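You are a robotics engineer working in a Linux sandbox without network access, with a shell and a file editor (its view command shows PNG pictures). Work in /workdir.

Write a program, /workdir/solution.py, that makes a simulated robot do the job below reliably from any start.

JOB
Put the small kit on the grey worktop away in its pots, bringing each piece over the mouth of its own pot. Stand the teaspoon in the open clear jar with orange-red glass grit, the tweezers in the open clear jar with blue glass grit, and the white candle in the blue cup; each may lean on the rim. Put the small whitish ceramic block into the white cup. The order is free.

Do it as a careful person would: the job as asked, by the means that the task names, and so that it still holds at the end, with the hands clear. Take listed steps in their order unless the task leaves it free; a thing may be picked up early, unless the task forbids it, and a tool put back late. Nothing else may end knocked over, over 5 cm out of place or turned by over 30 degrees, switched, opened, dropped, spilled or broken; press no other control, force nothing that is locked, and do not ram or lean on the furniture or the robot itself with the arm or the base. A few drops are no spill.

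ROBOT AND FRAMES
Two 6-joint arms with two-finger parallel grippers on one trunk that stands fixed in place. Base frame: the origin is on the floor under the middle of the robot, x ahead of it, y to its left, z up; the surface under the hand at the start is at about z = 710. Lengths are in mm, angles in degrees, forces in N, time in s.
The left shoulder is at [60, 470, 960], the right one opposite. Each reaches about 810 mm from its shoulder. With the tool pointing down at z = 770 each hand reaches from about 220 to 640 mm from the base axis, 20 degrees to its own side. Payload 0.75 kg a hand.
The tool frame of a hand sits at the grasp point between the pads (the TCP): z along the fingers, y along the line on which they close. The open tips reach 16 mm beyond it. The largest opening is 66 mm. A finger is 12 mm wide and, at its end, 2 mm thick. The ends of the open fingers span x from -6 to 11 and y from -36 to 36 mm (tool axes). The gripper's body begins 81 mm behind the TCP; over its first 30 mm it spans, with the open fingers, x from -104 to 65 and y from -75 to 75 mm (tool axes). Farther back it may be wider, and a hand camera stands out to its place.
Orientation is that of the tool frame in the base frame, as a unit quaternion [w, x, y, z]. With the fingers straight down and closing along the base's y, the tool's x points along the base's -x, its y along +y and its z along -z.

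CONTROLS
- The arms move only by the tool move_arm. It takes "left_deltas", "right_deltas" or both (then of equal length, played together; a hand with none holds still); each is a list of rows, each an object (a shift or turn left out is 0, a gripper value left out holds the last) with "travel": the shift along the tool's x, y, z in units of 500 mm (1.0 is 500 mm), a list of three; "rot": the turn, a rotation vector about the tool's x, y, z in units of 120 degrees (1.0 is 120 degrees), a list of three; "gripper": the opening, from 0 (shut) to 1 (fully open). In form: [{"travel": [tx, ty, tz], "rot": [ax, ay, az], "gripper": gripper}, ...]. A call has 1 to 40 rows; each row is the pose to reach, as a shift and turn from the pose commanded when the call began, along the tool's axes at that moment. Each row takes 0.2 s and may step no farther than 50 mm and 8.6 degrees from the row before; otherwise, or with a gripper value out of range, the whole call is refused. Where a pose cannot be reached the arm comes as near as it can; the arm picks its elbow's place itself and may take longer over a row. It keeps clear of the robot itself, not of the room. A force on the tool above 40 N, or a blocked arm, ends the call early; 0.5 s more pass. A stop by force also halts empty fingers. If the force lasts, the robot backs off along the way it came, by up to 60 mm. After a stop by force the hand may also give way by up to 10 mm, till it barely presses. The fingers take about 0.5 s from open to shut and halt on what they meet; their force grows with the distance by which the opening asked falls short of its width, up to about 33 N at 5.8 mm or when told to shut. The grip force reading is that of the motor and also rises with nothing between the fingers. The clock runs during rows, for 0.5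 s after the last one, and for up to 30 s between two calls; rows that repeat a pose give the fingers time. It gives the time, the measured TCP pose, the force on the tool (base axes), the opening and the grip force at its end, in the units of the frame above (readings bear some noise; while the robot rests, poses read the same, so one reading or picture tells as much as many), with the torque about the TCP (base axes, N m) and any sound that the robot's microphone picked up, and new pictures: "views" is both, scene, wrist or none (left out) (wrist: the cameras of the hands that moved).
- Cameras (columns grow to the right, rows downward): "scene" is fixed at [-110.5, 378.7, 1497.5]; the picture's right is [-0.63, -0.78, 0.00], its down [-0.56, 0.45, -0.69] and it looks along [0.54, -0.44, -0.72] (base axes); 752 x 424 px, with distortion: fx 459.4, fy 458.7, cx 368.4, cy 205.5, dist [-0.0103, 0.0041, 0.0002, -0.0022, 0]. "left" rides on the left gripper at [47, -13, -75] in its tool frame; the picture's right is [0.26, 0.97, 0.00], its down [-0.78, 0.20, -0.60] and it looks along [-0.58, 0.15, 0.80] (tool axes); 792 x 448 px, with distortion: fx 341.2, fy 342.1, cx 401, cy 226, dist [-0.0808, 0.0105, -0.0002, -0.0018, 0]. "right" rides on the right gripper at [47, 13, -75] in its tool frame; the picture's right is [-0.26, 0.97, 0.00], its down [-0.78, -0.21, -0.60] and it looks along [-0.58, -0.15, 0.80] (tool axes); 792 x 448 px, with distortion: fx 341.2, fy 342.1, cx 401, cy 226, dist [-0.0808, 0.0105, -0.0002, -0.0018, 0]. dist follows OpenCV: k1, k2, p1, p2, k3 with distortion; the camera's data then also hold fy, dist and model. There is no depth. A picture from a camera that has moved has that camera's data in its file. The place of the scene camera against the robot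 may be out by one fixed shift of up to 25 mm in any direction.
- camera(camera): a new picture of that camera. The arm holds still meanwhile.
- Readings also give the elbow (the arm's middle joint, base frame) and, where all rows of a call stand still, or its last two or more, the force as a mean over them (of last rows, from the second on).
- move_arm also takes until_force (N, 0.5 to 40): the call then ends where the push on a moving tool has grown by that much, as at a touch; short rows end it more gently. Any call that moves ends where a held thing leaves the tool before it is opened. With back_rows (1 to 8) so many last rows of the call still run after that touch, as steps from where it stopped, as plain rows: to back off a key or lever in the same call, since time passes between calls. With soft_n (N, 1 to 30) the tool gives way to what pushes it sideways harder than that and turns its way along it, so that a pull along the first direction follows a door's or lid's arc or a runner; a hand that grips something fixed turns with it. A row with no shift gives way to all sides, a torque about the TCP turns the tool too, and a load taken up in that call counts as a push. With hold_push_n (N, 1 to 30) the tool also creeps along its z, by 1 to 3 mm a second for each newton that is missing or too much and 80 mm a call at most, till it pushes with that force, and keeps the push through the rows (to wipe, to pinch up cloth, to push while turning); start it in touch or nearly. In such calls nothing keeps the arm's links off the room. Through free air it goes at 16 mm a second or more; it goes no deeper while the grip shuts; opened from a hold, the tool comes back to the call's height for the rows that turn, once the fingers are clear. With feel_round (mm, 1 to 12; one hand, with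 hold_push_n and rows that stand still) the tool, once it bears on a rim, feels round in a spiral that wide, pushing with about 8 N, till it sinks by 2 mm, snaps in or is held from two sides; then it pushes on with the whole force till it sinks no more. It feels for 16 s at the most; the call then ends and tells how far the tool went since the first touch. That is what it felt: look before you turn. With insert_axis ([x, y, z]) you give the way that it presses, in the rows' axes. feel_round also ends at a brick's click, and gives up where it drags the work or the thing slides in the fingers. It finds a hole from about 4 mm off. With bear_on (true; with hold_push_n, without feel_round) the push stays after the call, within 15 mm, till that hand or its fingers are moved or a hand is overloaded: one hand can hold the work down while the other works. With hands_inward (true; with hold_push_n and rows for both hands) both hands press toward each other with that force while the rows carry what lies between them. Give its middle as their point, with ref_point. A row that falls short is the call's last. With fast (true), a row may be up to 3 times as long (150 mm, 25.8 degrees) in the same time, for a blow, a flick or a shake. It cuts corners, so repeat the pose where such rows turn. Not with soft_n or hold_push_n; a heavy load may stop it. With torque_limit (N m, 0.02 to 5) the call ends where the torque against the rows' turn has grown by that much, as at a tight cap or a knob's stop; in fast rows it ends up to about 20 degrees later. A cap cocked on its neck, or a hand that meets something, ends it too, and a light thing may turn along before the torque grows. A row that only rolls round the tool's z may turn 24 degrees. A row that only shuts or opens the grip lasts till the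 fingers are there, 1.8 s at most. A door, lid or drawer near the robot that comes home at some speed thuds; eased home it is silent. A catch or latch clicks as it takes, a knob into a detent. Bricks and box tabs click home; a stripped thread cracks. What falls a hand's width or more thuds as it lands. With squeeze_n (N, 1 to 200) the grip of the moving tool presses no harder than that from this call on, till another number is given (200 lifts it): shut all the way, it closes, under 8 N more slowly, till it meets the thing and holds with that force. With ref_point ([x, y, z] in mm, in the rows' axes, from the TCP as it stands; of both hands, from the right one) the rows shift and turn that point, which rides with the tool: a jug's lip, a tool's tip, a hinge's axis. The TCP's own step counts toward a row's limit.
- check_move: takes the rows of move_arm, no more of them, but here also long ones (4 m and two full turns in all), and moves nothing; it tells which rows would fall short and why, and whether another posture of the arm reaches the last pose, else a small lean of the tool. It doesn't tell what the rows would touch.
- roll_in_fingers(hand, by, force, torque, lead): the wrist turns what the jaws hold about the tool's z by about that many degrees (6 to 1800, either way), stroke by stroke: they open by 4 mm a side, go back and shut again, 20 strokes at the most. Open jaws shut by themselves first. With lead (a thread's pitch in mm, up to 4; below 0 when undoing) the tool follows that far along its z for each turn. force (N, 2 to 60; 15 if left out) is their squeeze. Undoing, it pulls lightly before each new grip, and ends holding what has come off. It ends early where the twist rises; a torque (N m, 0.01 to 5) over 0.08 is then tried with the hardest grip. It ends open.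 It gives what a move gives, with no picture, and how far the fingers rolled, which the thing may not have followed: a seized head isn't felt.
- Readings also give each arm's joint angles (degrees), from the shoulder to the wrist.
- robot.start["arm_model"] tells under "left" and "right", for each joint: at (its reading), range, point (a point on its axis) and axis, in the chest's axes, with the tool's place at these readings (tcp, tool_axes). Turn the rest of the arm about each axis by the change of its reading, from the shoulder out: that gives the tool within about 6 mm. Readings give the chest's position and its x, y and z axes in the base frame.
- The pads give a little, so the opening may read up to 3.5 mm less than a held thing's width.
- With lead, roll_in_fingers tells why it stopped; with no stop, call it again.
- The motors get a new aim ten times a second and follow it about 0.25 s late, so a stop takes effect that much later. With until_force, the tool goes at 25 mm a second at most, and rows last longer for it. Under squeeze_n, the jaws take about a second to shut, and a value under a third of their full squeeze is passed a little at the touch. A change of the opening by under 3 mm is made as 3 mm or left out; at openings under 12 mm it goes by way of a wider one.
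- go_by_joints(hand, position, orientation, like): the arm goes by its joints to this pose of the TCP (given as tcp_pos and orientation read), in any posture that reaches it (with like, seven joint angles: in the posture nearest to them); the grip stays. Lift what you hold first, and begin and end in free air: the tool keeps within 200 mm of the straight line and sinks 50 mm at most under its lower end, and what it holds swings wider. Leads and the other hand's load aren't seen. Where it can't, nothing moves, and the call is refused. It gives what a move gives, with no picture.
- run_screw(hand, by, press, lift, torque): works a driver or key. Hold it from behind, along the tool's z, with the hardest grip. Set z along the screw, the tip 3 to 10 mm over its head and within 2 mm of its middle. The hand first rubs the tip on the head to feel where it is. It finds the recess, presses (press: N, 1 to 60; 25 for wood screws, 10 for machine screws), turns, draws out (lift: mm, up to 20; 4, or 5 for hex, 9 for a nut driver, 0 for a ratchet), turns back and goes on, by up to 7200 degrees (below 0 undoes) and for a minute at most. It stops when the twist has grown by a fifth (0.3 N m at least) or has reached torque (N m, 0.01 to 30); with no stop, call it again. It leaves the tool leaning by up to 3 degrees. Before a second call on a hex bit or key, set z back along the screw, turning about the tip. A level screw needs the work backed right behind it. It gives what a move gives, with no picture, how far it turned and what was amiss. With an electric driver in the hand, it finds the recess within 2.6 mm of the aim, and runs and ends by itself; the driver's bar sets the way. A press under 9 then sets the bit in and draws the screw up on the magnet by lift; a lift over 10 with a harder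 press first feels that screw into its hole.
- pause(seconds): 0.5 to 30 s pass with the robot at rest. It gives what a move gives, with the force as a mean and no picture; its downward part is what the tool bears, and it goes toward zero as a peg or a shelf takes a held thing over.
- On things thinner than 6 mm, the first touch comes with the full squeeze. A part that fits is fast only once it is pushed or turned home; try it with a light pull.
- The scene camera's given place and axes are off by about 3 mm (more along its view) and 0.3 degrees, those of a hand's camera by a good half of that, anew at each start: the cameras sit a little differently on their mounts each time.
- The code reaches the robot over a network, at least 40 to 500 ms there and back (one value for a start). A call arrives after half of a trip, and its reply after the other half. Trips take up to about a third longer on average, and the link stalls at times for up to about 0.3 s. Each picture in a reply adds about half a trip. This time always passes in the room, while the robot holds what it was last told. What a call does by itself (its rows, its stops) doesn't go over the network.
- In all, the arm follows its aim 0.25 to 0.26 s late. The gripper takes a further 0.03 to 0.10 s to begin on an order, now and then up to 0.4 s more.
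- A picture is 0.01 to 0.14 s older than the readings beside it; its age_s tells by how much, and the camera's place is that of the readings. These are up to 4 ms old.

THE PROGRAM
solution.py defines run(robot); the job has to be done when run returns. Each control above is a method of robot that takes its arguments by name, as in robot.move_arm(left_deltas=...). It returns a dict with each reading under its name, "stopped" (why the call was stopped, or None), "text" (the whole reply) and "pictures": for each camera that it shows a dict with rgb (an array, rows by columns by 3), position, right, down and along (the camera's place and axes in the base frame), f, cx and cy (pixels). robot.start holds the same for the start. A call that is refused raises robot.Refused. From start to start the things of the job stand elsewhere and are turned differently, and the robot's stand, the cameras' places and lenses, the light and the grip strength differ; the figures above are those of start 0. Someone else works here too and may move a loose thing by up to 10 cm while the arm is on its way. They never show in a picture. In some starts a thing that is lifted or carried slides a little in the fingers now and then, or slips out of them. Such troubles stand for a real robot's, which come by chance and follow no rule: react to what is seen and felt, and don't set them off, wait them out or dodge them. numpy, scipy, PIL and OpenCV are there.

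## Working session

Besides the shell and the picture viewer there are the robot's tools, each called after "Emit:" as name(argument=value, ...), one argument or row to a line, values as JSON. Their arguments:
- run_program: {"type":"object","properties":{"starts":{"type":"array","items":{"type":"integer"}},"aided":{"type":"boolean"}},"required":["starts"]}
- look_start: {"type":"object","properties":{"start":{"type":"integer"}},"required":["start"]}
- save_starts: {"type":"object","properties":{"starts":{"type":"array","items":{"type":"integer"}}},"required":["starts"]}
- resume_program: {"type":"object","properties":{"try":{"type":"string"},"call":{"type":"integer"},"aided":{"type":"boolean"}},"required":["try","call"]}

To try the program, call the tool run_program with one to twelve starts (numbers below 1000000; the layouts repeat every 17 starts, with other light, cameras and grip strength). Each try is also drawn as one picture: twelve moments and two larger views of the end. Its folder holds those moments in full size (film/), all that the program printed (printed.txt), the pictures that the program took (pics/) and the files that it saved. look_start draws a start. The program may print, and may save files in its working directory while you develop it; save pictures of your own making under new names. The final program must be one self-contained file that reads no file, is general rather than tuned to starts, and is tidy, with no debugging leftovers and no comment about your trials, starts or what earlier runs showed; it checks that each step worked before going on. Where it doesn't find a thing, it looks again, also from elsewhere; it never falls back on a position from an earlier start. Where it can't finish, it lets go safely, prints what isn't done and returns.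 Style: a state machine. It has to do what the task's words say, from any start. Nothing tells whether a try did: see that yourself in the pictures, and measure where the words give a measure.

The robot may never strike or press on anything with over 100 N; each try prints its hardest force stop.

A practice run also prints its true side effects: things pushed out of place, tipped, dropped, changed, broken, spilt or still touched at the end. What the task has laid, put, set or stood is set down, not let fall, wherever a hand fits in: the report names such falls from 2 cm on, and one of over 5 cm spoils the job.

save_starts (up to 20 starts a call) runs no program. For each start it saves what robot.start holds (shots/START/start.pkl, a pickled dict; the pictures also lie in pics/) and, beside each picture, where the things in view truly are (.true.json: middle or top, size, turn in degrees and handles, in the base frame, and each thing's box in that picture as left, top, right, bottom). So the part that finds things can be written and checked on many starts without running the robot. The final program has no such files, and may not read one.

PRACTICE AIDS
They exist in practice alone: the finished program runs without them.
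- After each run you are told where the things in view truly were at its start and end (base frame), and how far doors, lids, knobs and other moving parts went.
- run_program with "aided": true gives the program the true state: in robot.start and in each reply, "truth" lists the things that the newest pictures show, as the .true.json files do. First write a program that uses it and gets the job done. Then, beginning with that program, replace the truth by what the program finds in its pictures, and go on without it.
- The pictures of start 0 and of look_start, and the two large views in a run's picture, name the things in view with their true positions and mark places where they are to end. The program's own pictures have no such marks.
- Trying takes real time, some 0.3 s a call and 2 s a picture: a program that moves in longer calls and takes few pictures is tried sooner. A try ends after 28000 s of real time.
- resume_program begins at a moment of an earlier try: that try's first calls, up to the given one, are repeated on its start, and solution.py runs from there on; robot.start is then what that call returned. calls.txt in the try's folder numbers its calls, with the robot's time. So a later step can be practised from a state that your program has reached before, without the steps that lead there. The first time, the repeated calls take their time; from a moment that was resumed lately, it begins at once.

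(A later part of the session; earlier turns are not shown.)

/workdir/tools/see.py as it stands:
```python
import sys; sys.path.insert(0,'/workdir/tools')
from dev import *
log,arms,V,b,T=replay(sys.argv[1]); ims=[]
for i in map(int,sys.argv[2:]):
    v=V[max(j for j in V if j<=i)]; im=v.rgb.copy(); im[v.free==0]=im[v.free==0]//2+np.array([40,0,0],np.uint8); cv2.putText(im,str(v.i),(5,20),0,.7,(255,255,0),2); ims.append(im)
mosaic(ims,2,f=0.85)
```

```bash
cd /workdir && export OMP_NUM_THREADS=1; for r in 4 5; do grep "^\[98\] find\|recheck \(candle\|teaspoon\|tweezers\)\| at 90\|plan " runs/012_start$r/notes.txt | tr -s ' ' | cut -c1-110; done; python3 tools/see.py 012_start4 299 301 303 314 319 322
```

```text
[98] find jar with orange-red grit 0 [456. -15.2 0. ] [-4.7 6.5 8.5]
[98] find jar with blue grit 0 [429. 110. 0.] [-1.7 9.2 8. ]
[98] find blue cup 0 [447.1 297.1 0. ] [-1.4 9.5 6.9]
[98] find white cup 0 [ 454.5 -270.9 0. ] [-2.1 8.4 6.8]
[98] find candle 0 [308.6 329.8 0.1] [0.6 9.5 4.5]
[98] find block 0 [ 304.5 -101.8 63.8] [2.9 9.4 6.4]
[98] find teaspoon 0 [329.6 72.9 97.2] [-0.2 7.7 7.7]
[98] find tweezers 0 [285.8 238.7 179.1] [0.6 8.1 3.9]
[98] plan tweezers left [ 0. 150. 10. 0. 0. 33. 5.] 15.97 False
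[102] at 90.00 [ 1.5 -0.7 -0.3] TRUE [281.0, 240.0, 711.0] yaw 178.0 tilt 0 z [710.0, 712.0]
[102] recheck tweezers 90.00 [-0.3 0.3 -0.5] 0.82 0.48 -0.27 
[104] recheck tweezers 32 [-0.3 0. 0. ] 0.82 0.45 -0.26 
[106] recheck tweezers 5 [ 0.2 0.3 -0.3] 0.82 0.43 -0.24 
[147] plan teaspoon right [ 0. 110. 16. -10. 1. 28. 6.3] 14.31 True
[152] at 90.00 [-0.8 0.7 0.3] TRUE [324.0, 70.0, 717.0] yaw 97.0 tilt 0 z [710.0, 724.0]
[152] recheck teaspoon 90.00 [ 3.5 -2.1 -1.6] 0.65 0.50 0.01 
[154] recheck teaspoon 32 [-2.1 0.7 0. ] 0.78 0.84 -0.27 
[156] recheck teaspoon 5 [-1.5 3.6 -0.5] 0.68 0.96 -0.28 
[179] plan teaspoon right [ 0. 125. 25. 0. 1. 28. 0.] 17.73 False
[183] at 90.00 [-0.4 -0.3 -1.5] TRUE [309.0, 95.0, 717.0] yaw 91.0 tilt 0 z [710.0, 724.0]
[183] recheck teaspoon 90.00 [ 0.4 -6.2 1.8] 0.73 0.69 -0.14 
[185] recheck teaspoon 32 [ 0.3 -1.4 0. ] 0.72 0.95 -0.25 
[187] recheck teaspoon 5 [-1.3 -0.1 -1. ] 0.67 0.76 -0.02 
[229] plan block right [ 1. 48. 0. 0. 0. 46. 0.] 23.91 False
[233] at 90.00 [0.4 2.5 0.1] TRUE [299.0, -102.0, 735.0] yaw 63.0 tilt 0 z [710.0, 760.0]
[270] plan candle left [ 0. 65. 0. 0. 1. 38. 0.] 23.64 True
[275] at 90.00 [-1.4 -0.3 0.9] TRUE [303.0, 330.0, 719.0] yaw -90.0 tilt 90 z [709.0, 729.0]
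[275] recheck candle 90.00 [ 0.8 -0.2 -0.1] 0.93 0.69 -0.11 
[277] recheck candle 32 [3.4 0.7 0. ] 0.89 0.71 -0.13 
[279] recheck candle 5 [ 1.2 -0.2 -0.2] 0.79 0.70 -0.12 
[295] plan candle left [ 0. 85. 25. 0. 1. 38. 0.] 21.79 False
[299] at 90.00 [ 0.7 -0.3 -0.2] TRUE [312.0, 308.0, 719.0] yaw 0.0 tilt 90 z [709.0, 729.0]
[299] recheck candle 90.00 [ 0. -1.8 0. ] 0.84 0.60 -0.14 
[301] recheck candle 32 [0.2 3.2 0. ] 0.80 0.80 -0.10 
[303] recheck candle 5 [0.3 0.3 0.9] 0.87 0.96 -0.11 
[98] find jar with orange-red grit 0 [488.5 -61.6 0. ] [-3.6 7.2 7.4]
[98] find jar with blue grit 0 [487. 50.3 0. ] [-2.1 7.7 6.3]
[98] find blue cup 0 [461.8 161.2 0. ] [-1.6 9.5 7.5]
[98] find white cup 0 [ 433.7 -310.5 0. ] [-2.5 8.1 7.4]
[98] find candle 0 [311.2 277.8 -0.3] [0.5 9.3 5.1]
[98] find block 0 [ 336. -378.8 33.2] [1.3 8.5 4.4]
[98] find teaspoon 0 [ 394.4 -106.3 442.7] [0.3 8.5 7.4]
[98] find tweezers 0 [322.2 41.4 182.9] [0.9 8.6 6.6]
[98] plan tweezers left [ 0. 90. 0. 0. 1. 30. 0.] 22.26 True
[103] at 90.00 [-1.7 0.1 -2.5] TRUE [319.0, 44.0, 711.0] yaw -177.0 tilt 0 z [710.0, 712.0]
[103] recheck tweezers 90.00 [0.9 0.3 0.6] 0.77 0.71 -0.10 
[105] recheck tweezers 32 [-0.3 -0.7 -0.7] 0.80 0.73 -0.11 
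[107] recheck tweezers 5 [4.4 0. 0. ] 0.77 0.71 -0.09 
[124] plan tweezers left [ 0. 150. 15. 0. 1. 33. 4.] 18.78 False
[128] at 90.00 [-0.7 0.5 -0.2] TRUE [312.0, 35.0, 711.0] yaw -90.0 tilt 0 z [710.0, 712.0]
[128] recheck tweezers 90.00 [ 1.8 -2.5 -0.2] 0.84 1.00 -0.42 
[130] recheck tweezers 32 [ 0. -0.3 0. ] 0.83 1.00 -0.48 
[132] recheck tweezers 5 [ 0. 0.7 -0.2] 0.82 1.00 -0.45 
[176] plan teaspoon right [ 0. 125. 25. 0. 1. 28. 0.] 17.72 False
[181] at 90.00 [1.1 0.2 1.3] TRUE [391.0, -104.0, 717.0] yaw 82.0 tilt 0 z [710.0, 724.0]
[181] recheck teaspoon 90.00 [ 1.7 0.9 -1.6] 0.78 0.82 -0.19 
[183] recheck teaspoon 32 [-0.5 2. 2. ] 0.74 0.97 -0.25 
[185] recheck teaspoon 5 [-0.5 -5.5 -1. ] 0.67 0.76 -0.13 
[228] plan block right [ 0. 48. 0. 0. 1. 46. 0.] 23.93 False
[233] at 90.00 [-0.2 0.1 0.2] TRUE [337.0, -379.0, 735.0] yaw -45.0 tilt 0 z [710.0, 760.0]
[268] plan candle left [ 0. 75. 25. 12. 1. 38. 2.1] 15.78 False
[273] at 90.00 [ 0.8 -4.6 1.2] TRUE [303.0, 280.0, 719.0] yaw -90.0 tilt 90 z [709.0, 729.0]
[273] recheck candle 90.00 [ 3.9 -0.2 -0.5] 0.88 0.57 -0.12 
[275] recheck candle 32 [ 1.6 -0.2 0.1] 0.91 0.72 -0.09 
[277] recheck candle 5 [ 2.1 0.7 -0.3] 0.87 0.86 -0.11 
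```

View /workdir/view/a.png

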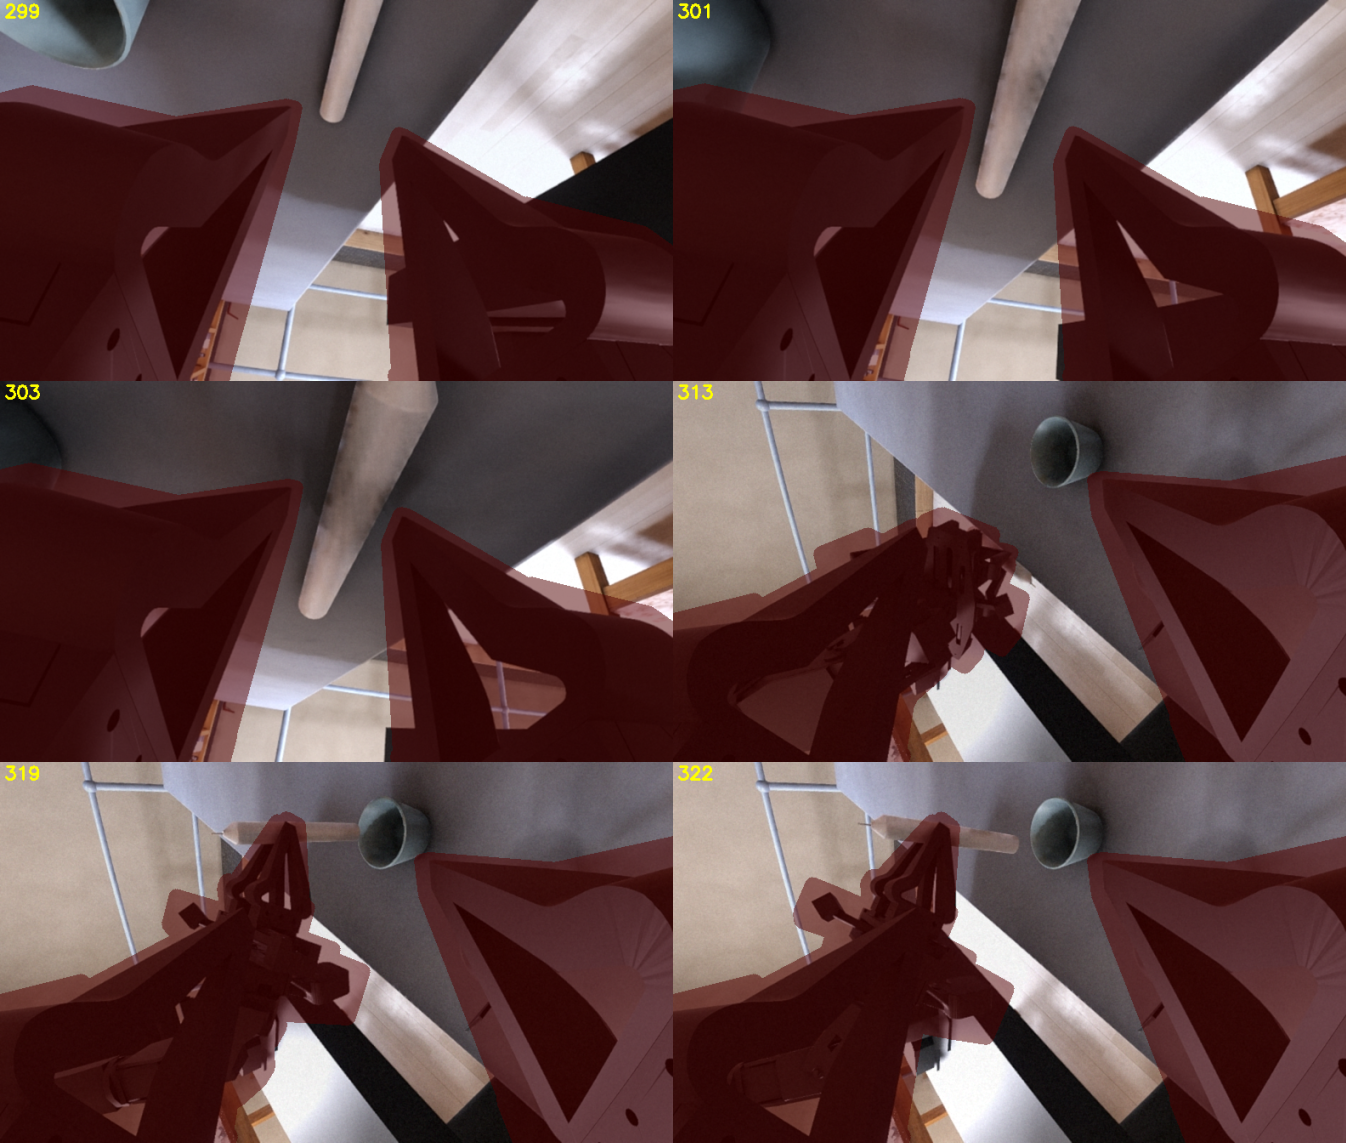

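```bash
cd /workdir && wc -l src/*.py && cat src/p10_base.py src/p20_arm.py
```

```text
   44 src/dev_log.py
   89 src/p10_base.py
  208 src/p20_arm.py
  174 src/p30_view.py
   80 src/p35_shape.py
  213 src/p40_bench.py
  267 src/p45_sight.py
  315 src/p50_plan.py
  352 src/p60_job.py
   39 src/x_common.py
   25 src/x_survey.py
   55 src/x_survey2.py
   93 src/x_try1.py
 1954 total
"""Put the small kit on the worktop away in its pots.

The arms first photograph the bench and work out the zero errors of their joints from the
pictures. Then each piece is found, gripped, turned upright, checked over its pot with the
other hand's camera, lowered to the pot's floor and let go.

Lengths are in mm and angles in degrees. Poses are true poses in the base frame.
"""
import itertools
from dataclasses import dataclass
from enum import Enum

import cv2
import numpy as np
from scipy.spatial.transform import Rotation

TABLE_Z = 710.0
FULL_OPENING = 66.0
HOVER = 90.0
OVER_RIM = 28.0
UP = np.array([0.0, 0.0, 1.0])
TOOL_DOWN = np.diag([-1.0, 1.0, -1.0])
FINGERTIPS = np.array([(x, y, 17.0) for x in (-4.0, 7.0) for y in (-1.0, 1.0)])


class Trouble(Exception):
    """A step did not work out."""


class Stopped(Trouble):
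    """The robot ended a move early."""


class Moved(Trouble):
    """A thing is not seen where it was."""


# ------------------------------------------------------------------ geometry

def norm(v):
    return np.linalg.norm(v, axis=-1)


def unit(v):
    return v / np.maximum(norm(v), 1e-9)[..., None]


def euler(axes, *angles):
    """Rotation matrices for turns about the moving axes; the angles may be arrays."""
    angles = np.stack(np.broadcast_arrays(*angles), -1)
    flat = Rotation.from_euler(axes, angles.reshape(-1, len(axes)), degrees=True)
    return flat.as_matrix().reshape(angles.shape[:-1] + (3, 3))


def turn_matrix(rotvec):
    return Rotation.from_rotvec(rotvec, degrees=True).as_matrix()


def turn_vector(matrix):
    return Rotation.from_matrix(matrix).as_rotvec(degrees=True)


def wrap(angle, period=360.0):
    return (angle + period / 2) % period - period / 2


def heading(angle):
    """The level unit vector at this angle from the base's x."""
    a = np.radians(angle)
    return np.stack([np.cos(a), np.sin(a), 0 * a], -1)


def bearing(v):
    return np.degrees(np.arctan2(v[..., 1], v[..., 0]))


def ring(centre, radius, count=24):
    return centre + radius * heading(np.arange(count) * 360.0 / count)


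def grid(*axes):
    return np.array(list(itertools.product(*axes)), float)


def carried(points, pos, rot):
    """Points given in a tool's frame, in the base frame; pos and rot may be stacks."""
    return pos[..., None, :] + points @ np.swapaxes(rot, -1, -2)


# ------------------------------------------------------------------ the arms

class Arm:
    """One arm: its kinematics, and moves that make up for its joints' sag and friction.

    Joint values are true angles, that is the readings plus the calibrated zero errors.
    """

    JOINTS = [0, 1, 3, 4, 5, 6]
    ROW_MM, ROW_DEG, ROWS = 40.0, 7.0, 40

    def __init__(self, robot, name):
        self.robot, self.name = robot, name
        model, chest = robot.start["arm_model"][name], robot.start["chest position"]
        points = np.array(model["point"])[self.JOINTS] + chest
        self.shoulder = points[1]
        self.side = np.sign(self.shoulder[1])
        self.spin = np.sign(model["axis"][0][2])
        self.upper, self.fore = norm(points[2] - points[1]), norm(points[4] - points[2])
        self.hand = norm(np.array(model["tcp"]) + chest - points[4])
        outward = (points[2] - points[1]) @ heading(self.spin * model["at"][0])
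        self.crank = np.degrees(np.arcsin(outward / self.upper)) - model["at"][1]
        self.limits = np.array(model["range"])[self.JOINTS]
        self.zero, self.mount, self.shift = np.zeros(6), np.zeros(6), np.zeros(3)
        self.command = self.partner = self.camera = self.home = self.hold = None
        self.read(robot.start)

    # kinematics

    def links(self, q):
        """Elbow, wrist, TCP and tool orientation for joint values of shape (..., 6)."""
        a, b, c, d, e, f = np.moveaxis(np.asarray(q, float), -1, 0)
        elbow = self.shoulder + self.upper * euler("ZY", self.spin * a, b + self.crank)[..., 2]
        forearm = euler("ZY", self.spin * a, b + c)
        wrist = elbow + self.fore * forearm[..., 2]
        rot = forearm @ euler("ZYZ", self.spin * d, e, self.spin * f)
        return elbow, wrist, wrist + self.hand * rot[..., 2], rot

    def pose_at(self, q):
        return self.links(q)[2:]

    def solve(self, pos, rot, branch):
        """Joint values for tool poses, wrist bent to the side `branch`; NaN out of reach."""
        reach = pos - self.hand * rot[..., 2] - self.shoulder
        span = norm(reach)
        with np.errstate(invalid="ignore"):
            lift = np.arccos((self.upper ** 2 + span ** 2 - self.fore ** 2) / (2 * self.upper * span))
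            drop = np.arccos((self.fore ** 2 + span ** 2 - self.upper ** 2) / (2 * self.fore * span))
        slope = np.arccos(reach[..., 2] / span)
        b = np.degrees(slope - lift) - self.crank
        pitch = np.degrees(slope + drop)
        m = np.swapaxes(euler("ZY", bearing(reach), np.nan_to_num(pitch)), -1, -2) @ rot
        d = np.degrees(np.arctan2(branch * m[..., 1, 2], branch * m[..., 0, 2]))
        e = branch * np.degrees(np.arccos(np.clip(m[..., 2, 2], -1, 1)))
        f = np.degrees(np.arctan2(branch * m[..., 2, 1], -branch * m[..., 2, 0]))
        return np.stack([self.spin * bearing(reach), b, pitch - b,
                         self.spin * d, e, self.spin * f], -1)

    def solve_near(self, pos, rot, q):
        options = np.array([self.solve(pos, rot, branch) for branch in (1, -1)])
        return options[np.argmin(np.nan_to_num(norm(options - q), nan=1e9))]

    def posture(self, x, y, z, yaw, tilt, roll):
        """Joint values for a pose that is given for the left hand and mirrored for the right."""
        rot = euler("ZY", yaw * self.side, -tilt) @ TOOL_DOWN @ euler("Z", roll * self.side)
        options = np.array([self.solve(np.array([x, y * self.side, z]), rot, branch) for branch in (1, -1)])
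        return options[np.argmin(np.nan_to_num(abs(options[:, 3])) + 1000 * (self.leeway(options) < 3))]

    def leeway(self, q):
        """Degrees left to the nearest joint stop; negative out of reach."""
        reading = q - self.zero
        left = np.minimum(reading - self.limits[:, 0], self.limits[:, 1] - reading)
        return np.nan_to_num(left.min(-1), nan=-99.0)

    def line(self, pos, rot=None, step=8.0):
        """Joint values along the straight way from the present pose."""
        rot = self.rot if rot is None else rot
        turn = turn_vector(rot @ self.rot.T)
        count = int(max(norm(pos - self.pos) / step, 3 * norm(turn) / step)) + 1
        path = [self.q]
        for t in np.linspace(0, 1, count + 1)[1:]:
            path.append(self.solve_near(self.pos + t * (pos - self.pos),
                                        turn_matrix(t * turn) @ self.rot, path[-1]))
        path = np.array(path[1:])
        if self.leeway(path).min() < 0:
            raise Trouble(f"the {self.name} hand can't reach along that line")
        return path

    # readings and moves

    def read(self, reply):
        self.reading = np.array(reply[self.name + "_joint angles"])[self.JOINTS]
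        self.opening = reply[self.name + "_gripper_width"]
        self.push = reply[self.name + "_ft_force"][2]
        self.read_pos = np.array(reply[self.name + "_tcp_pos"])
        self.update_pose()

    def update_pose(self):
        self.q = self.reading + self.zero
        pos, self.rot = self.pose_at(self.q)
        self.pos = pos + self.read_pos + self.shift - self.pose_at(self.reading)[0]

    def set_errors(self, errors):
        """Adopt the joints' zero errors, the camera mount's error and the shoulder's."""
        self.shoulder = self.shoulder + errors[12:] - self.shift
        self.zero, self.mount, self.shift = errors[:6], errors[6:12], errors[12:]
        self.update_pose()

    def slack(self, q):
        """How far each joint sags from its command, and half the width of its friction band."""
        elbow, wrist, tcp, _ = self.links(q)
        out = heading(self.spin * q[0])
        upper, fore, hand = (np.array([elbow - self.shoulder, wrist - elbow, tcp - wrist]) @ out) / 300
        shoulder = 0.09 + 0.94 * upper + 0.72 * fore + 0.1 * hand
        sag = np.array([0, shoulder, 0.11 + 0.2 * fore + 0.17 * hand, 0,
                        0.38 * hand * np.cos(np.radians(q[3])), 0])
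        return sag, np.array([0.19, 0.7 + 0.33 * abs(shoulder), 0.56, 0.3, 0.3, 0.3])

    def aim(self, q, previous, command):
        """The command that brings each joint from `previous` to `q`."""
        sag, band = self.slack(q)
        middle = q - self.zero - sag
        step = q - previous
        return np.where(abs(step) > 0.04, middle + band * np.sign(step),
                        np.clip(command, middle - band, middle + band))

    def swing(self, q):
        """Go to joint values through free air; a long move that is refused is tried in halves."""
        command = self.aim(q, self.q, q - self.zero)
        pos, rot = self.pose_at(command)
        x, y, z, w = Rotation.from_matrix(rot).as_quat()
        try:
            reply = self.robot.go_by_joints(hand=self.name, position=(pos - self.shift).tolist(),
                                            orientation=[w, x, y, z], like=np.insert(command, 2, 0.0).tolist())
        except self.robot.Refused as refusal:
            if abs(q - self.q).max() < 16:
                raise Trouble(f"the {self.name} arm refused a move: {refusal}")
            self.swing((self.q + q) / 2)
            return self.swing(q)
        self.command = command
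        self.finish(reply)
        if norm(self.pos - self.pose_at(q)[0]) > 30:
            raise Stopped(f"the {self.name} arm did not arrive")

    def follow(self, path):
        """Pass through joint values, one row each."""
        commands, previous = [self.command], self.q
        for q in path:
            command = self.aim(q, previous, commands[-1])
            (p0, r0), (p1, r1) = self.pose_at(commands[-1]), self.pose_at(command)
            count = int(max(norm(p1 - p0) / self.ROW_MM, norm(turn_vector(r0.T @ r1)) / self.ROW_DEG)) + 1
            commands.extend(np.linspace(commands[-1], command, count + 1)[1:])
            previous = q
        for first in range(1, len(commands), self.ROWS):
            self.send(commands[first:first + self.ROWS])

    def glide(self, pos, rot=None, step=8.0):
        self.follow(self.line(pos, rot, step))

    def send(self, commands, opening=None, **options):
        origin, axes = self.pose_at(self.command)
        rows = []
        for pos, rot in zip(*self.pose_at(np.array(commands))):
            rows.append({"travel": ((pos - origin) @ axes / 500).tolist(),
                         "rot": (turn_vector(axes.T @ rot) / 120).tolist()})
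            if opening is not None:
                rows[-1]["gripper"] = float(np.clip(opening / FULL_OPENING, 0, 1))
        reply = self.robot.move_arm(**{self.name + "_deltas": rows}, **options)
        self.command = commands[-1]
        self.finish(reply)
        return reply

    def finish(self, reply):
        """Take in a reply. After a stop, the robot commands the pose at which it stands."""
        self.read(reply)
        if reply["stopped"]:
            self.command = self.reading.copy()
            raise Stopped(f"the {self.name} arm stopped: {reply['stopped']}")
        if self.hold and self.empty:
            raise Stopped(f"the {self.hold.piece.name} slipped out of the {self.name} hand")

    @property
    def empty(self):
        return self.hold is None or self.opening < self.hold.piece.girth[0]

    def settle(self, pos, rot, within=1.5):
        """Trim the pose till the TCP is where it should be."""
        for _ in range(4):
            if norm(pos - self.pos) < within and norm(turn_vector(rot @ self.rot.T)) < 1.5:
                break
            self.glide(pos, rot)

    def touch_down(self, pos, rot, first=1.0, last=14.0):
        """Sink through these depths under a pose till the hand lags or pushes, then ease the push."""
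        for depth in np.arange(first, last, 1.7):
            self.glide(pos - depth * UP, rot, 2.0)
            note("touch", depth, self.pos - pos, np.array(self.robot.last[self.name + "_ft_force"]))  #dev
            if self.pos[2] - pos[2] + depth > 3.0 or self.push > 18:
                break
        self.follow([self.q])

    def grip(self, opening):
        self.send([self.command], opening)

    def look(self):
        return View(self, self.send([self.command], views="wrist")["pictures"][self.name])
```

```bash
cd /workdir && cat src/p60_job.py
```

```text
# ------------------------------------------------------------------ the job

WORKTOP_SPOTS = [(300, 340, 1100, -15, -17, 0), (340, 340, 1100, -15, -2, 0), (370, 340, 1100, -15, 12, 0),
                 (370, 120, 1080, -15, 6, 0), (330, 120, 1080, -15, -7, 0), (290, 130, 1060, -15, -16, 0)]
SHELF_SPOTS = [(330, 250, 980, 0, 10, 0), (320, 20, 990, -10, 15, 0), (330, 400, 960, -30, 10, 0),
               (350, 250, 940, 30, 20, 0), (350, 100, 940, -50, 25, 0), (350, 200, 940, -20, 30, -90),
               (350, 200, 940, -20, 30, 90), (380, 230, 940, -35, 75, 150), (380, 100, 940, -25, 70, 170),
               (380, 310, 950, 0, 65, 170)]
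ELSEWHERE = np.array([(0, 0, 0, 0, 0, 0), (-20, -80, -50, 15, 0, 0), (0, 90, -40, -15, 4, 0)])

State = Enum("State", "SURVEY SEARCH CHOOSE APPROACH GRASP LAY WATCH CARRY LOWER RELEASE CHECK RECOVER FINISH DONE")


class Job:
    """The state machine. Each state is the method of its name, which returns the next state."""

    TRIES, TROUBLES = 7, 20

    def __init__(self, robot):
        self.robot = robot
        self.arms = [Arm(robot, "left"), Arm(robot, "right")]
        for arm, partner in zip(self.arms, self.arms[::-1]):
            arm.partner, arm.home = partner, arm.posture(*WORKTOP_SPOTS[0])
            arm.camera = View(arm, robot.start["pictures"][arm.name])
        self.pieces, self.pots = make_things()
        self.bench = Bench(self.arms, self.pots + self.pieces[::-1])
        self.piece = self.picking = self.placing = self.empty_pot = self.failed = None
        self.searches = self.troubles = 0
        self.done, self.poor_views = [], []

    def run(self):
        state = State.SURVEY
        while state is not State.DONE:
            note("STATE", state.name, self.piece.name if self.piece else "")  #dev
            try:
                state = getattr(self, state.name.lower())()
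            except Trouble as trouble:
                note("TROUBLE", trouble)  #dev
                print(f"{state.name.lower()}: {trouble}")
                self.failed, self.troubles = state, self.troubles + 1
                state = State.RECOVER if self.troubles < self.TROUBLES else State.FINISH

    # looking round

    def tour(self, spots, opening, offset):
        """Pictures from these spots, by one hand after the other; spots without room are left out."""
        views = []
        for arm in self.arms:
            park(self.bench, arm.partner)
            park(self.bench, arm)
            arm.grip(opening)
            for spot in spots + offset:
                try:
                    travel(self.bench, arm, arm.posture(*spot))
                except Stopped:
                    raise
                except Trouble:
                    continue
                views.append(arm.look())
            park(self.bench, arm)
        return views

    def locate(self, views):
        """Find afresh all that isn't seen to be put away. A piece on the worktop is not in its pot."""
        sheets = [worktop_sheet(self.bench, view) for view in views]
        for thing in self.bench.things:
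            if thing in self.done:
                continue
            if not find(self.bench, sheets, thing):
                thing.pos = None
            elif thing in self.pieces:
                thing.pot.content = None
        self.searches += 1

    def survey(self):
        for arm in self.arms[::-1]:
            arm.swing(arm.home)
        views = [arm.camera for arm in self.arms]
        for offset in ELSEWHERE:
            views += self.tour(SHELF_SPOTS, FULL_OPENING, offset / 3)
            worktop = self.tour(WORKTOP_SPOTS, 0, offset)
            views += worktop
            try:
                find_furniture(self.bench, calibrate(self.arms, views), worktop)
            except Trouble as trouble:
                print(f"survey: {trouble}")
                continue
            EXTRA["cal"] = [np.r_[arm.zero, arm.mount, arm.shift] for arm in self.arms], self.bench.shelf_x, self.bench.edge_x  #dev
            self.locate(worktop)
            return State.CHOOSE
        return State.FINISH

    def search(self):
        self.locate(self.tour(WORKTOP_SPOTS, 0, ELSEWHERE[self.searches % len(ELSEWHERE)]))
        return State.CHOOSE

    def choose(self):
        """Take the first piece that no other piece is in the way of; with none, look round again."""
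        waiting = [piece for piece in self.pieces if piece.pot.content is None and piece.tries < self.TRIES]
        cleared = self.bench.with_only(self.pots)
        self.piece, self.picking = None, Plan()
        for piece in waiting:
            if piece.pos is None or piece.pot.pos is None:
                continue
            plan = plan_grip(self.bench, piece)
            hindered = plan.merit < GOOD_MERIT and plan_grip(cleared, piece).merit >= plan.merit + 3
            if not hindered or plan.merit > self.picking.merit:
                self.piece, self.picking = piece, plan
            if not hindered:
                break
        if self.piece is None:
            return State.SEARCH if self.searches < (len(ELSEWHERE) if waiting else 1) else State.FINISH
        note("plan", self.piece.name, self.picking.arm.name, self.picking.grip, self.picking.merit, self.picking.shifting)  #dev
        self.searches = 0
        return State.APPROACH

    # picking up

    def approach(self):
        """Come down round the piece, and see at each stage that it and its neighbours are in place."""
        bench, piece, arm = self.bench, self.piece, self.picking.arm
        park(bench, arm.partner)
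        arm.grip(self.picking.grip[OPENING])
        travel(bench, arm, self.picking.postures[0])
        for height, tolerance in ((HOVER, 13), (32, 10), (5, 7)):
            pos, rot, _, _ = grasp_poses(piece, self.picking.grip)
            arm.glide(pos + height * UP, rot)
            sheet = worktop_sheet(bench, arm.look())
            note("at", height, arm.pos - pos - height * UP, true_state(self.robot, piece))  #dev
            for pot in self.pots:
                if height == HOVER and pot.pos is not None:
                    recheck(bench, sheet, pot, piece.name)
            sighting = recheck(bench, sheet, piece, height)
            if sighting and sighting.contrast > 0.55:
                piece.put(sighting.place)
            if norm(grasp_poses(piece, self.picking.grip)[0] - pos) > tolerance:
                raise Moved(f"the {piece.name} is not where it was")
        return State.GRASP

    def grasp(self):
        """Grip and lift. A grip that fails is less favoured from then on."""
        piece, arm, grip = self.piece, self.picking.arm, self.picking.grip
        pos, rot, _, _ = grasp_poses(piece, grip)
        if piece.standing:
            arm.settle(pos, rot)
        else:
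            arm.touch_down(pos, rot)
            if grip[LEAN]:
                arm.grip(grip[OPENING] - 9)
                arm.touch_down(pos, rot, 2.5)
        try:
            arm.grip(0)
        except Stopped:
            arm.grip(0)
        note("shut", arm.opening, arm.pos - pos, np.array(self.robot.last[arm.name + "_ft_force"]))  #dev
        if not piece.girth[0] < arm.opening < piece.girth[1]:
            for table in (piece.grips, piece.shifts):
                table[table[:, REACH] == grip[REACH], PENALTY] += 3
            raise Trouble(f"the fingers shut to {arm.opening:.0f} mm on the {piece.name}")
        arm.hold, piece.pos, self.poor_views = hold_for(piece, grip), None, []
        arm.glide(pos + HOVER * UP, rot)
        rise(self.bench, arm)
        return State.LAY if self.picking.shifting else State.WATCH

    def lay(self):
        """Lay the piece on a free spot, where it can be gripped well."""
        piece, arm = self.piece, self.picking.arm
        park(self.bench, arm.partner)
        laying, middle, yaw = plan_lay(self.bench, arm, piece, self.picking.grip)
        travel(self.bench, arm, laying.postures[0])
        pos, rot, _, _ = grasp_poses(piece, self.picking.grip, middle, yaw)
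        arm.glide(pos + 12 * UP, rot)
        arm.touch_down(pos, rot, -7.0, 0.0)
        self.let_go(arm, self.picking.grip[OPENING])
        piece.put(np.r_[middle[:2], yaw])
        piece.shifted += 1
        rise(self.bench, arm)
        return State.CHOOSE if self.picking.shifting else State.SEARCH

    def let_go(self, arm, opening):
        arm.hold = None
        arm.grip(opening)
        self.robot.pause(seconds=1.0)

    # putting away

    def pot_in_place(self, view):
        """Whether the pot still stands where it did; if not, its new place is looked for in the view."""
        pot, sheet = self.piece.pot, worktop_sheet(self.bench, view)
        try:
            recheck(self.bench, sheet, pot, "watch")
        except Moved:
            place = pot.pos
            if not find(self.bench, [sheet], pot):
                raise
            if norm(pot.pos - place) > 12:
                self.piece.tries += 1
                return False
            pot.pos = place
        return True

    def watch(self):
        """Post the other hand where it sees the pot, and take a picture of the pot while it is empty."""
        bench, arm = self.bench, self.picking.arm
        self.placing = plan_place(bench, arm, arm.hold, arm.q)
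        note("placing", self.placing.merit, self.placing.postures[0])  #dev
        if self.placing.merit == -np.inf or self.piece.tries >= self.TRIES:
            raise Trouble(f"the {self.piece.name} can't be brought to its pot")
        arm.partner.grip(FULL_OPENING)
        for q in plan_watch(bench, self.placing, self.piece, self.poor_views)[:12]:
            try:
                travel(bench, arm.partner, q)
            except Stopped:
                raise
            except Trouble:
                continue
            self.empty_pot = arm.partner.look()
            return State.CARRY if self.pot_in_place(self.empty_pot) else State.WATCH
        raise Trouble(f"no view of the {self.piece.pot.name}")

    def watch_again(self):
        rise(self.bench, self.picking.arm)
        park(self.bench, self.picking.arm)
        return State.WATCH

    def measure_hold(self, view):
        """How the piece now sits in the fingers, from the other hand's view; None if it isn't made out."""
        arm, hold = self.picking.arm, self.picking.arm.hold
        normal = unit(arm.rot[:, 1] * [1, 1, 0])
        sheet = change_sheet(self.empty_pot, view, arm.pos + arm.rot @ hold.points().mean(0), normal, self.piece)
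        swing, slide, _, contrast, seen = fit_upright(sheet, self.piece, arm.pos + arm.rot @ hold.pos,
                                                      arm.rot @ hold.rot, arm.pos + arm.rot @ hold.pivot, (70, 48, 4))
        note("hold", arm.opening, arm.pos + arm.rot @ hold.foot - self.piece.pot.pos, true_state(self.robot, self.piece))  #dev
        if contrast < 0.3 or seen < 0.3:
            return None
        swung = abs(np.radians(swing)) * norm(hold.foot) > 7.5
        return hold.slipped(turn_matrix(swung * swing * normal @ arm.rot), slide if abs(slide) > 13 else 0.0)

    def carry(self):
        """Bring the piece upright over the pot's mouth, and correct for how it sits in the fingers."""
        bench, piece, arm = self.bench, self.piece, self.picking.arm
        travel(bench, arm, self.placing.postures[0])
        for _ in range(4):
            arm.settle(*arm.pose_at(self.placing.postures[0]))
            view = arm.partner.look()
            if not self.pot_in_place(view):
                return self.watch_again()
            hold = arm.hold if piece.standing else self.measure_hold(view)
            if hold is None and not self.poor_views:
                self.poor_views.append(view.pos)
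                return self.watch_again()
            if hold is None or norm(hold.foot - arm.hold.foot) < 1:
                return State.LOWER
            arm.hold = hold
            self.placing = plan_place(bench, arm, hold, arm.q, bearing(arm.rot[:, 1]) + np.array([-90.0]))
            if self.placing.merit == -np.inf:
                piece.tries += 1
                return self.watch_again()
        raise Trouble(f"the {piece.name} doesn't come to rest over its pot")

    def lower(self):
        """Down to the mouth and, if the pot is still there, on till the piece stands on its floor."""
        piece, pot, arm = self.piece, self.piece.pot, self.picking.arm
        pos, rot = arm.pose_at(self.placing.postures[-1])
        for height in (pot.height - pot.floor - piece.drop + 12, 9):
            arm.glide(pos + height * UP, rot, 5.0)
            if not self.pot_in_place(arm.partner.look()):
                return self.watch_again()
        depths = np.arange(0.0, 12.0)
        way = arm.solve(pos - depths[:, None] * UP, rot, np.sign(arm.q[4]))
        room = self.bench.clearance(arm, way, piece.gape, ignore=[pot] if piece.standing else []) > 4
        arm.touch_down(pos, rot, -6.0, np.cumprod(room & (arm.leeway(way) > 0)).sum())
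        note("down", arm.pos - pos, true_state(self.robot, self.piece))  #dev
        return State.RELEASE

    def release(self):
        arm = self.picking.arm
        self.let_go(arm, self.piece.gape)
        self.piece.pot.content = self.piece
        arm.glide(*arm.pose_at(self.placing.postures[0]), 6.0)
        return State.CHECK

    def check(self):
        """See that the piece has stayed in its pot; if it isn't seen there, look round."""
        piece, pot, arm = self.piece, self.piece.pot, self.picking.arm
        rise(self.bench, arm)
        park(self.bench, arm)
        view = arm.partner.look()
        park(self.bench, arm.partner)
        hold = hold_for(piece, self.picking.grip)
        foot = pot.pos + pot.floor * UP
        pos, rot = hold.upright(foot, bearing(arm.pose_at(self.placing.postures[0])[1][:, 1]) - 90)
        sheet = change_sheet(self.empty_pot, view, foot + piece.span / 2 * UP,
                             unit((view.pos - foot) * [1, 1, 0]), piece)
        *_, contrast, _ = fit_upright(sheet, piece, pos + rot @ hold.pos, rot @ hold.rot, foot, (36, 6, 20))
        note("check", true_state(self.robot, piece))  #dev
        if contrast < 0.2:
            return State.SEARCH
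        self.done.append(piece)
        return State.CHOOSE

    # trouble, and the end

    def recover(self):
        """Set down what is still held, get the hands clear and look round again."""
        if self.bench.edge_x is None:
            return State.SURVEY if self.troubles < 3 else State.FINISH
        if self.piece:
            piece, arm = self.piece, self.picking.arm
            piece.tries += 1
            if not arm.empty and self.failed not in (State.LAY, State.RECOVER):
                rise(self.bench, arm)
                self.picking.shifting = False
                return State.LAY
            over_pot = (self.failed in (State.CARRY, State.LOWER)
                        and norm((arm.pos - piece.pot.pos)[:2]) < piece.pot.width / 2)
            self.set_down(arm)
            if over_pot:
                piece.pot.content = piece
                return State.CHECK
        for arm in self.arms:
            rise(self.bench, arm)
        return State.SEARCH

    def set_down(self, arm):
        """Let go of whatever is in the fingers, as low as it goes at this spot."""
        if not arm.empty:
            line = arm.pos - np.arange(0.0, 400.0, 6.0)[:, None] * UP
            way = arm.solve(line, arm.rot, np.sign(arm.q[4]))
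            room = (arm.leeway(way) > 0) & (self.bench.clearance(arm, way, arm.opening, arm.hold) > 3)
            arm.follow(way[np.cumprod(room) > 0])
        self.let_go(arm, self.picking.grip[OPENING])

    def finish(self):
        for arm in self.arms:
            try:
                if arm.hold:
                    self.set_down(arm)
                rise(self.bench, arm)
                park(self.bench, arm)
            except Trouble as trouble:
                print(f"finish: {trouble}")
        for piece in self.pieces:
            if piece.pot.content is None:
                print(f"Not done: the {piece.name} is not in the {piece.pot.name}.")
            elif piece not in self.done:
                print(f"Not confirmed: the {piece.name} was not seen in the {piece.pot.name}.")
        return State.DONE


def run(robot):
    Job(robot).run()
```

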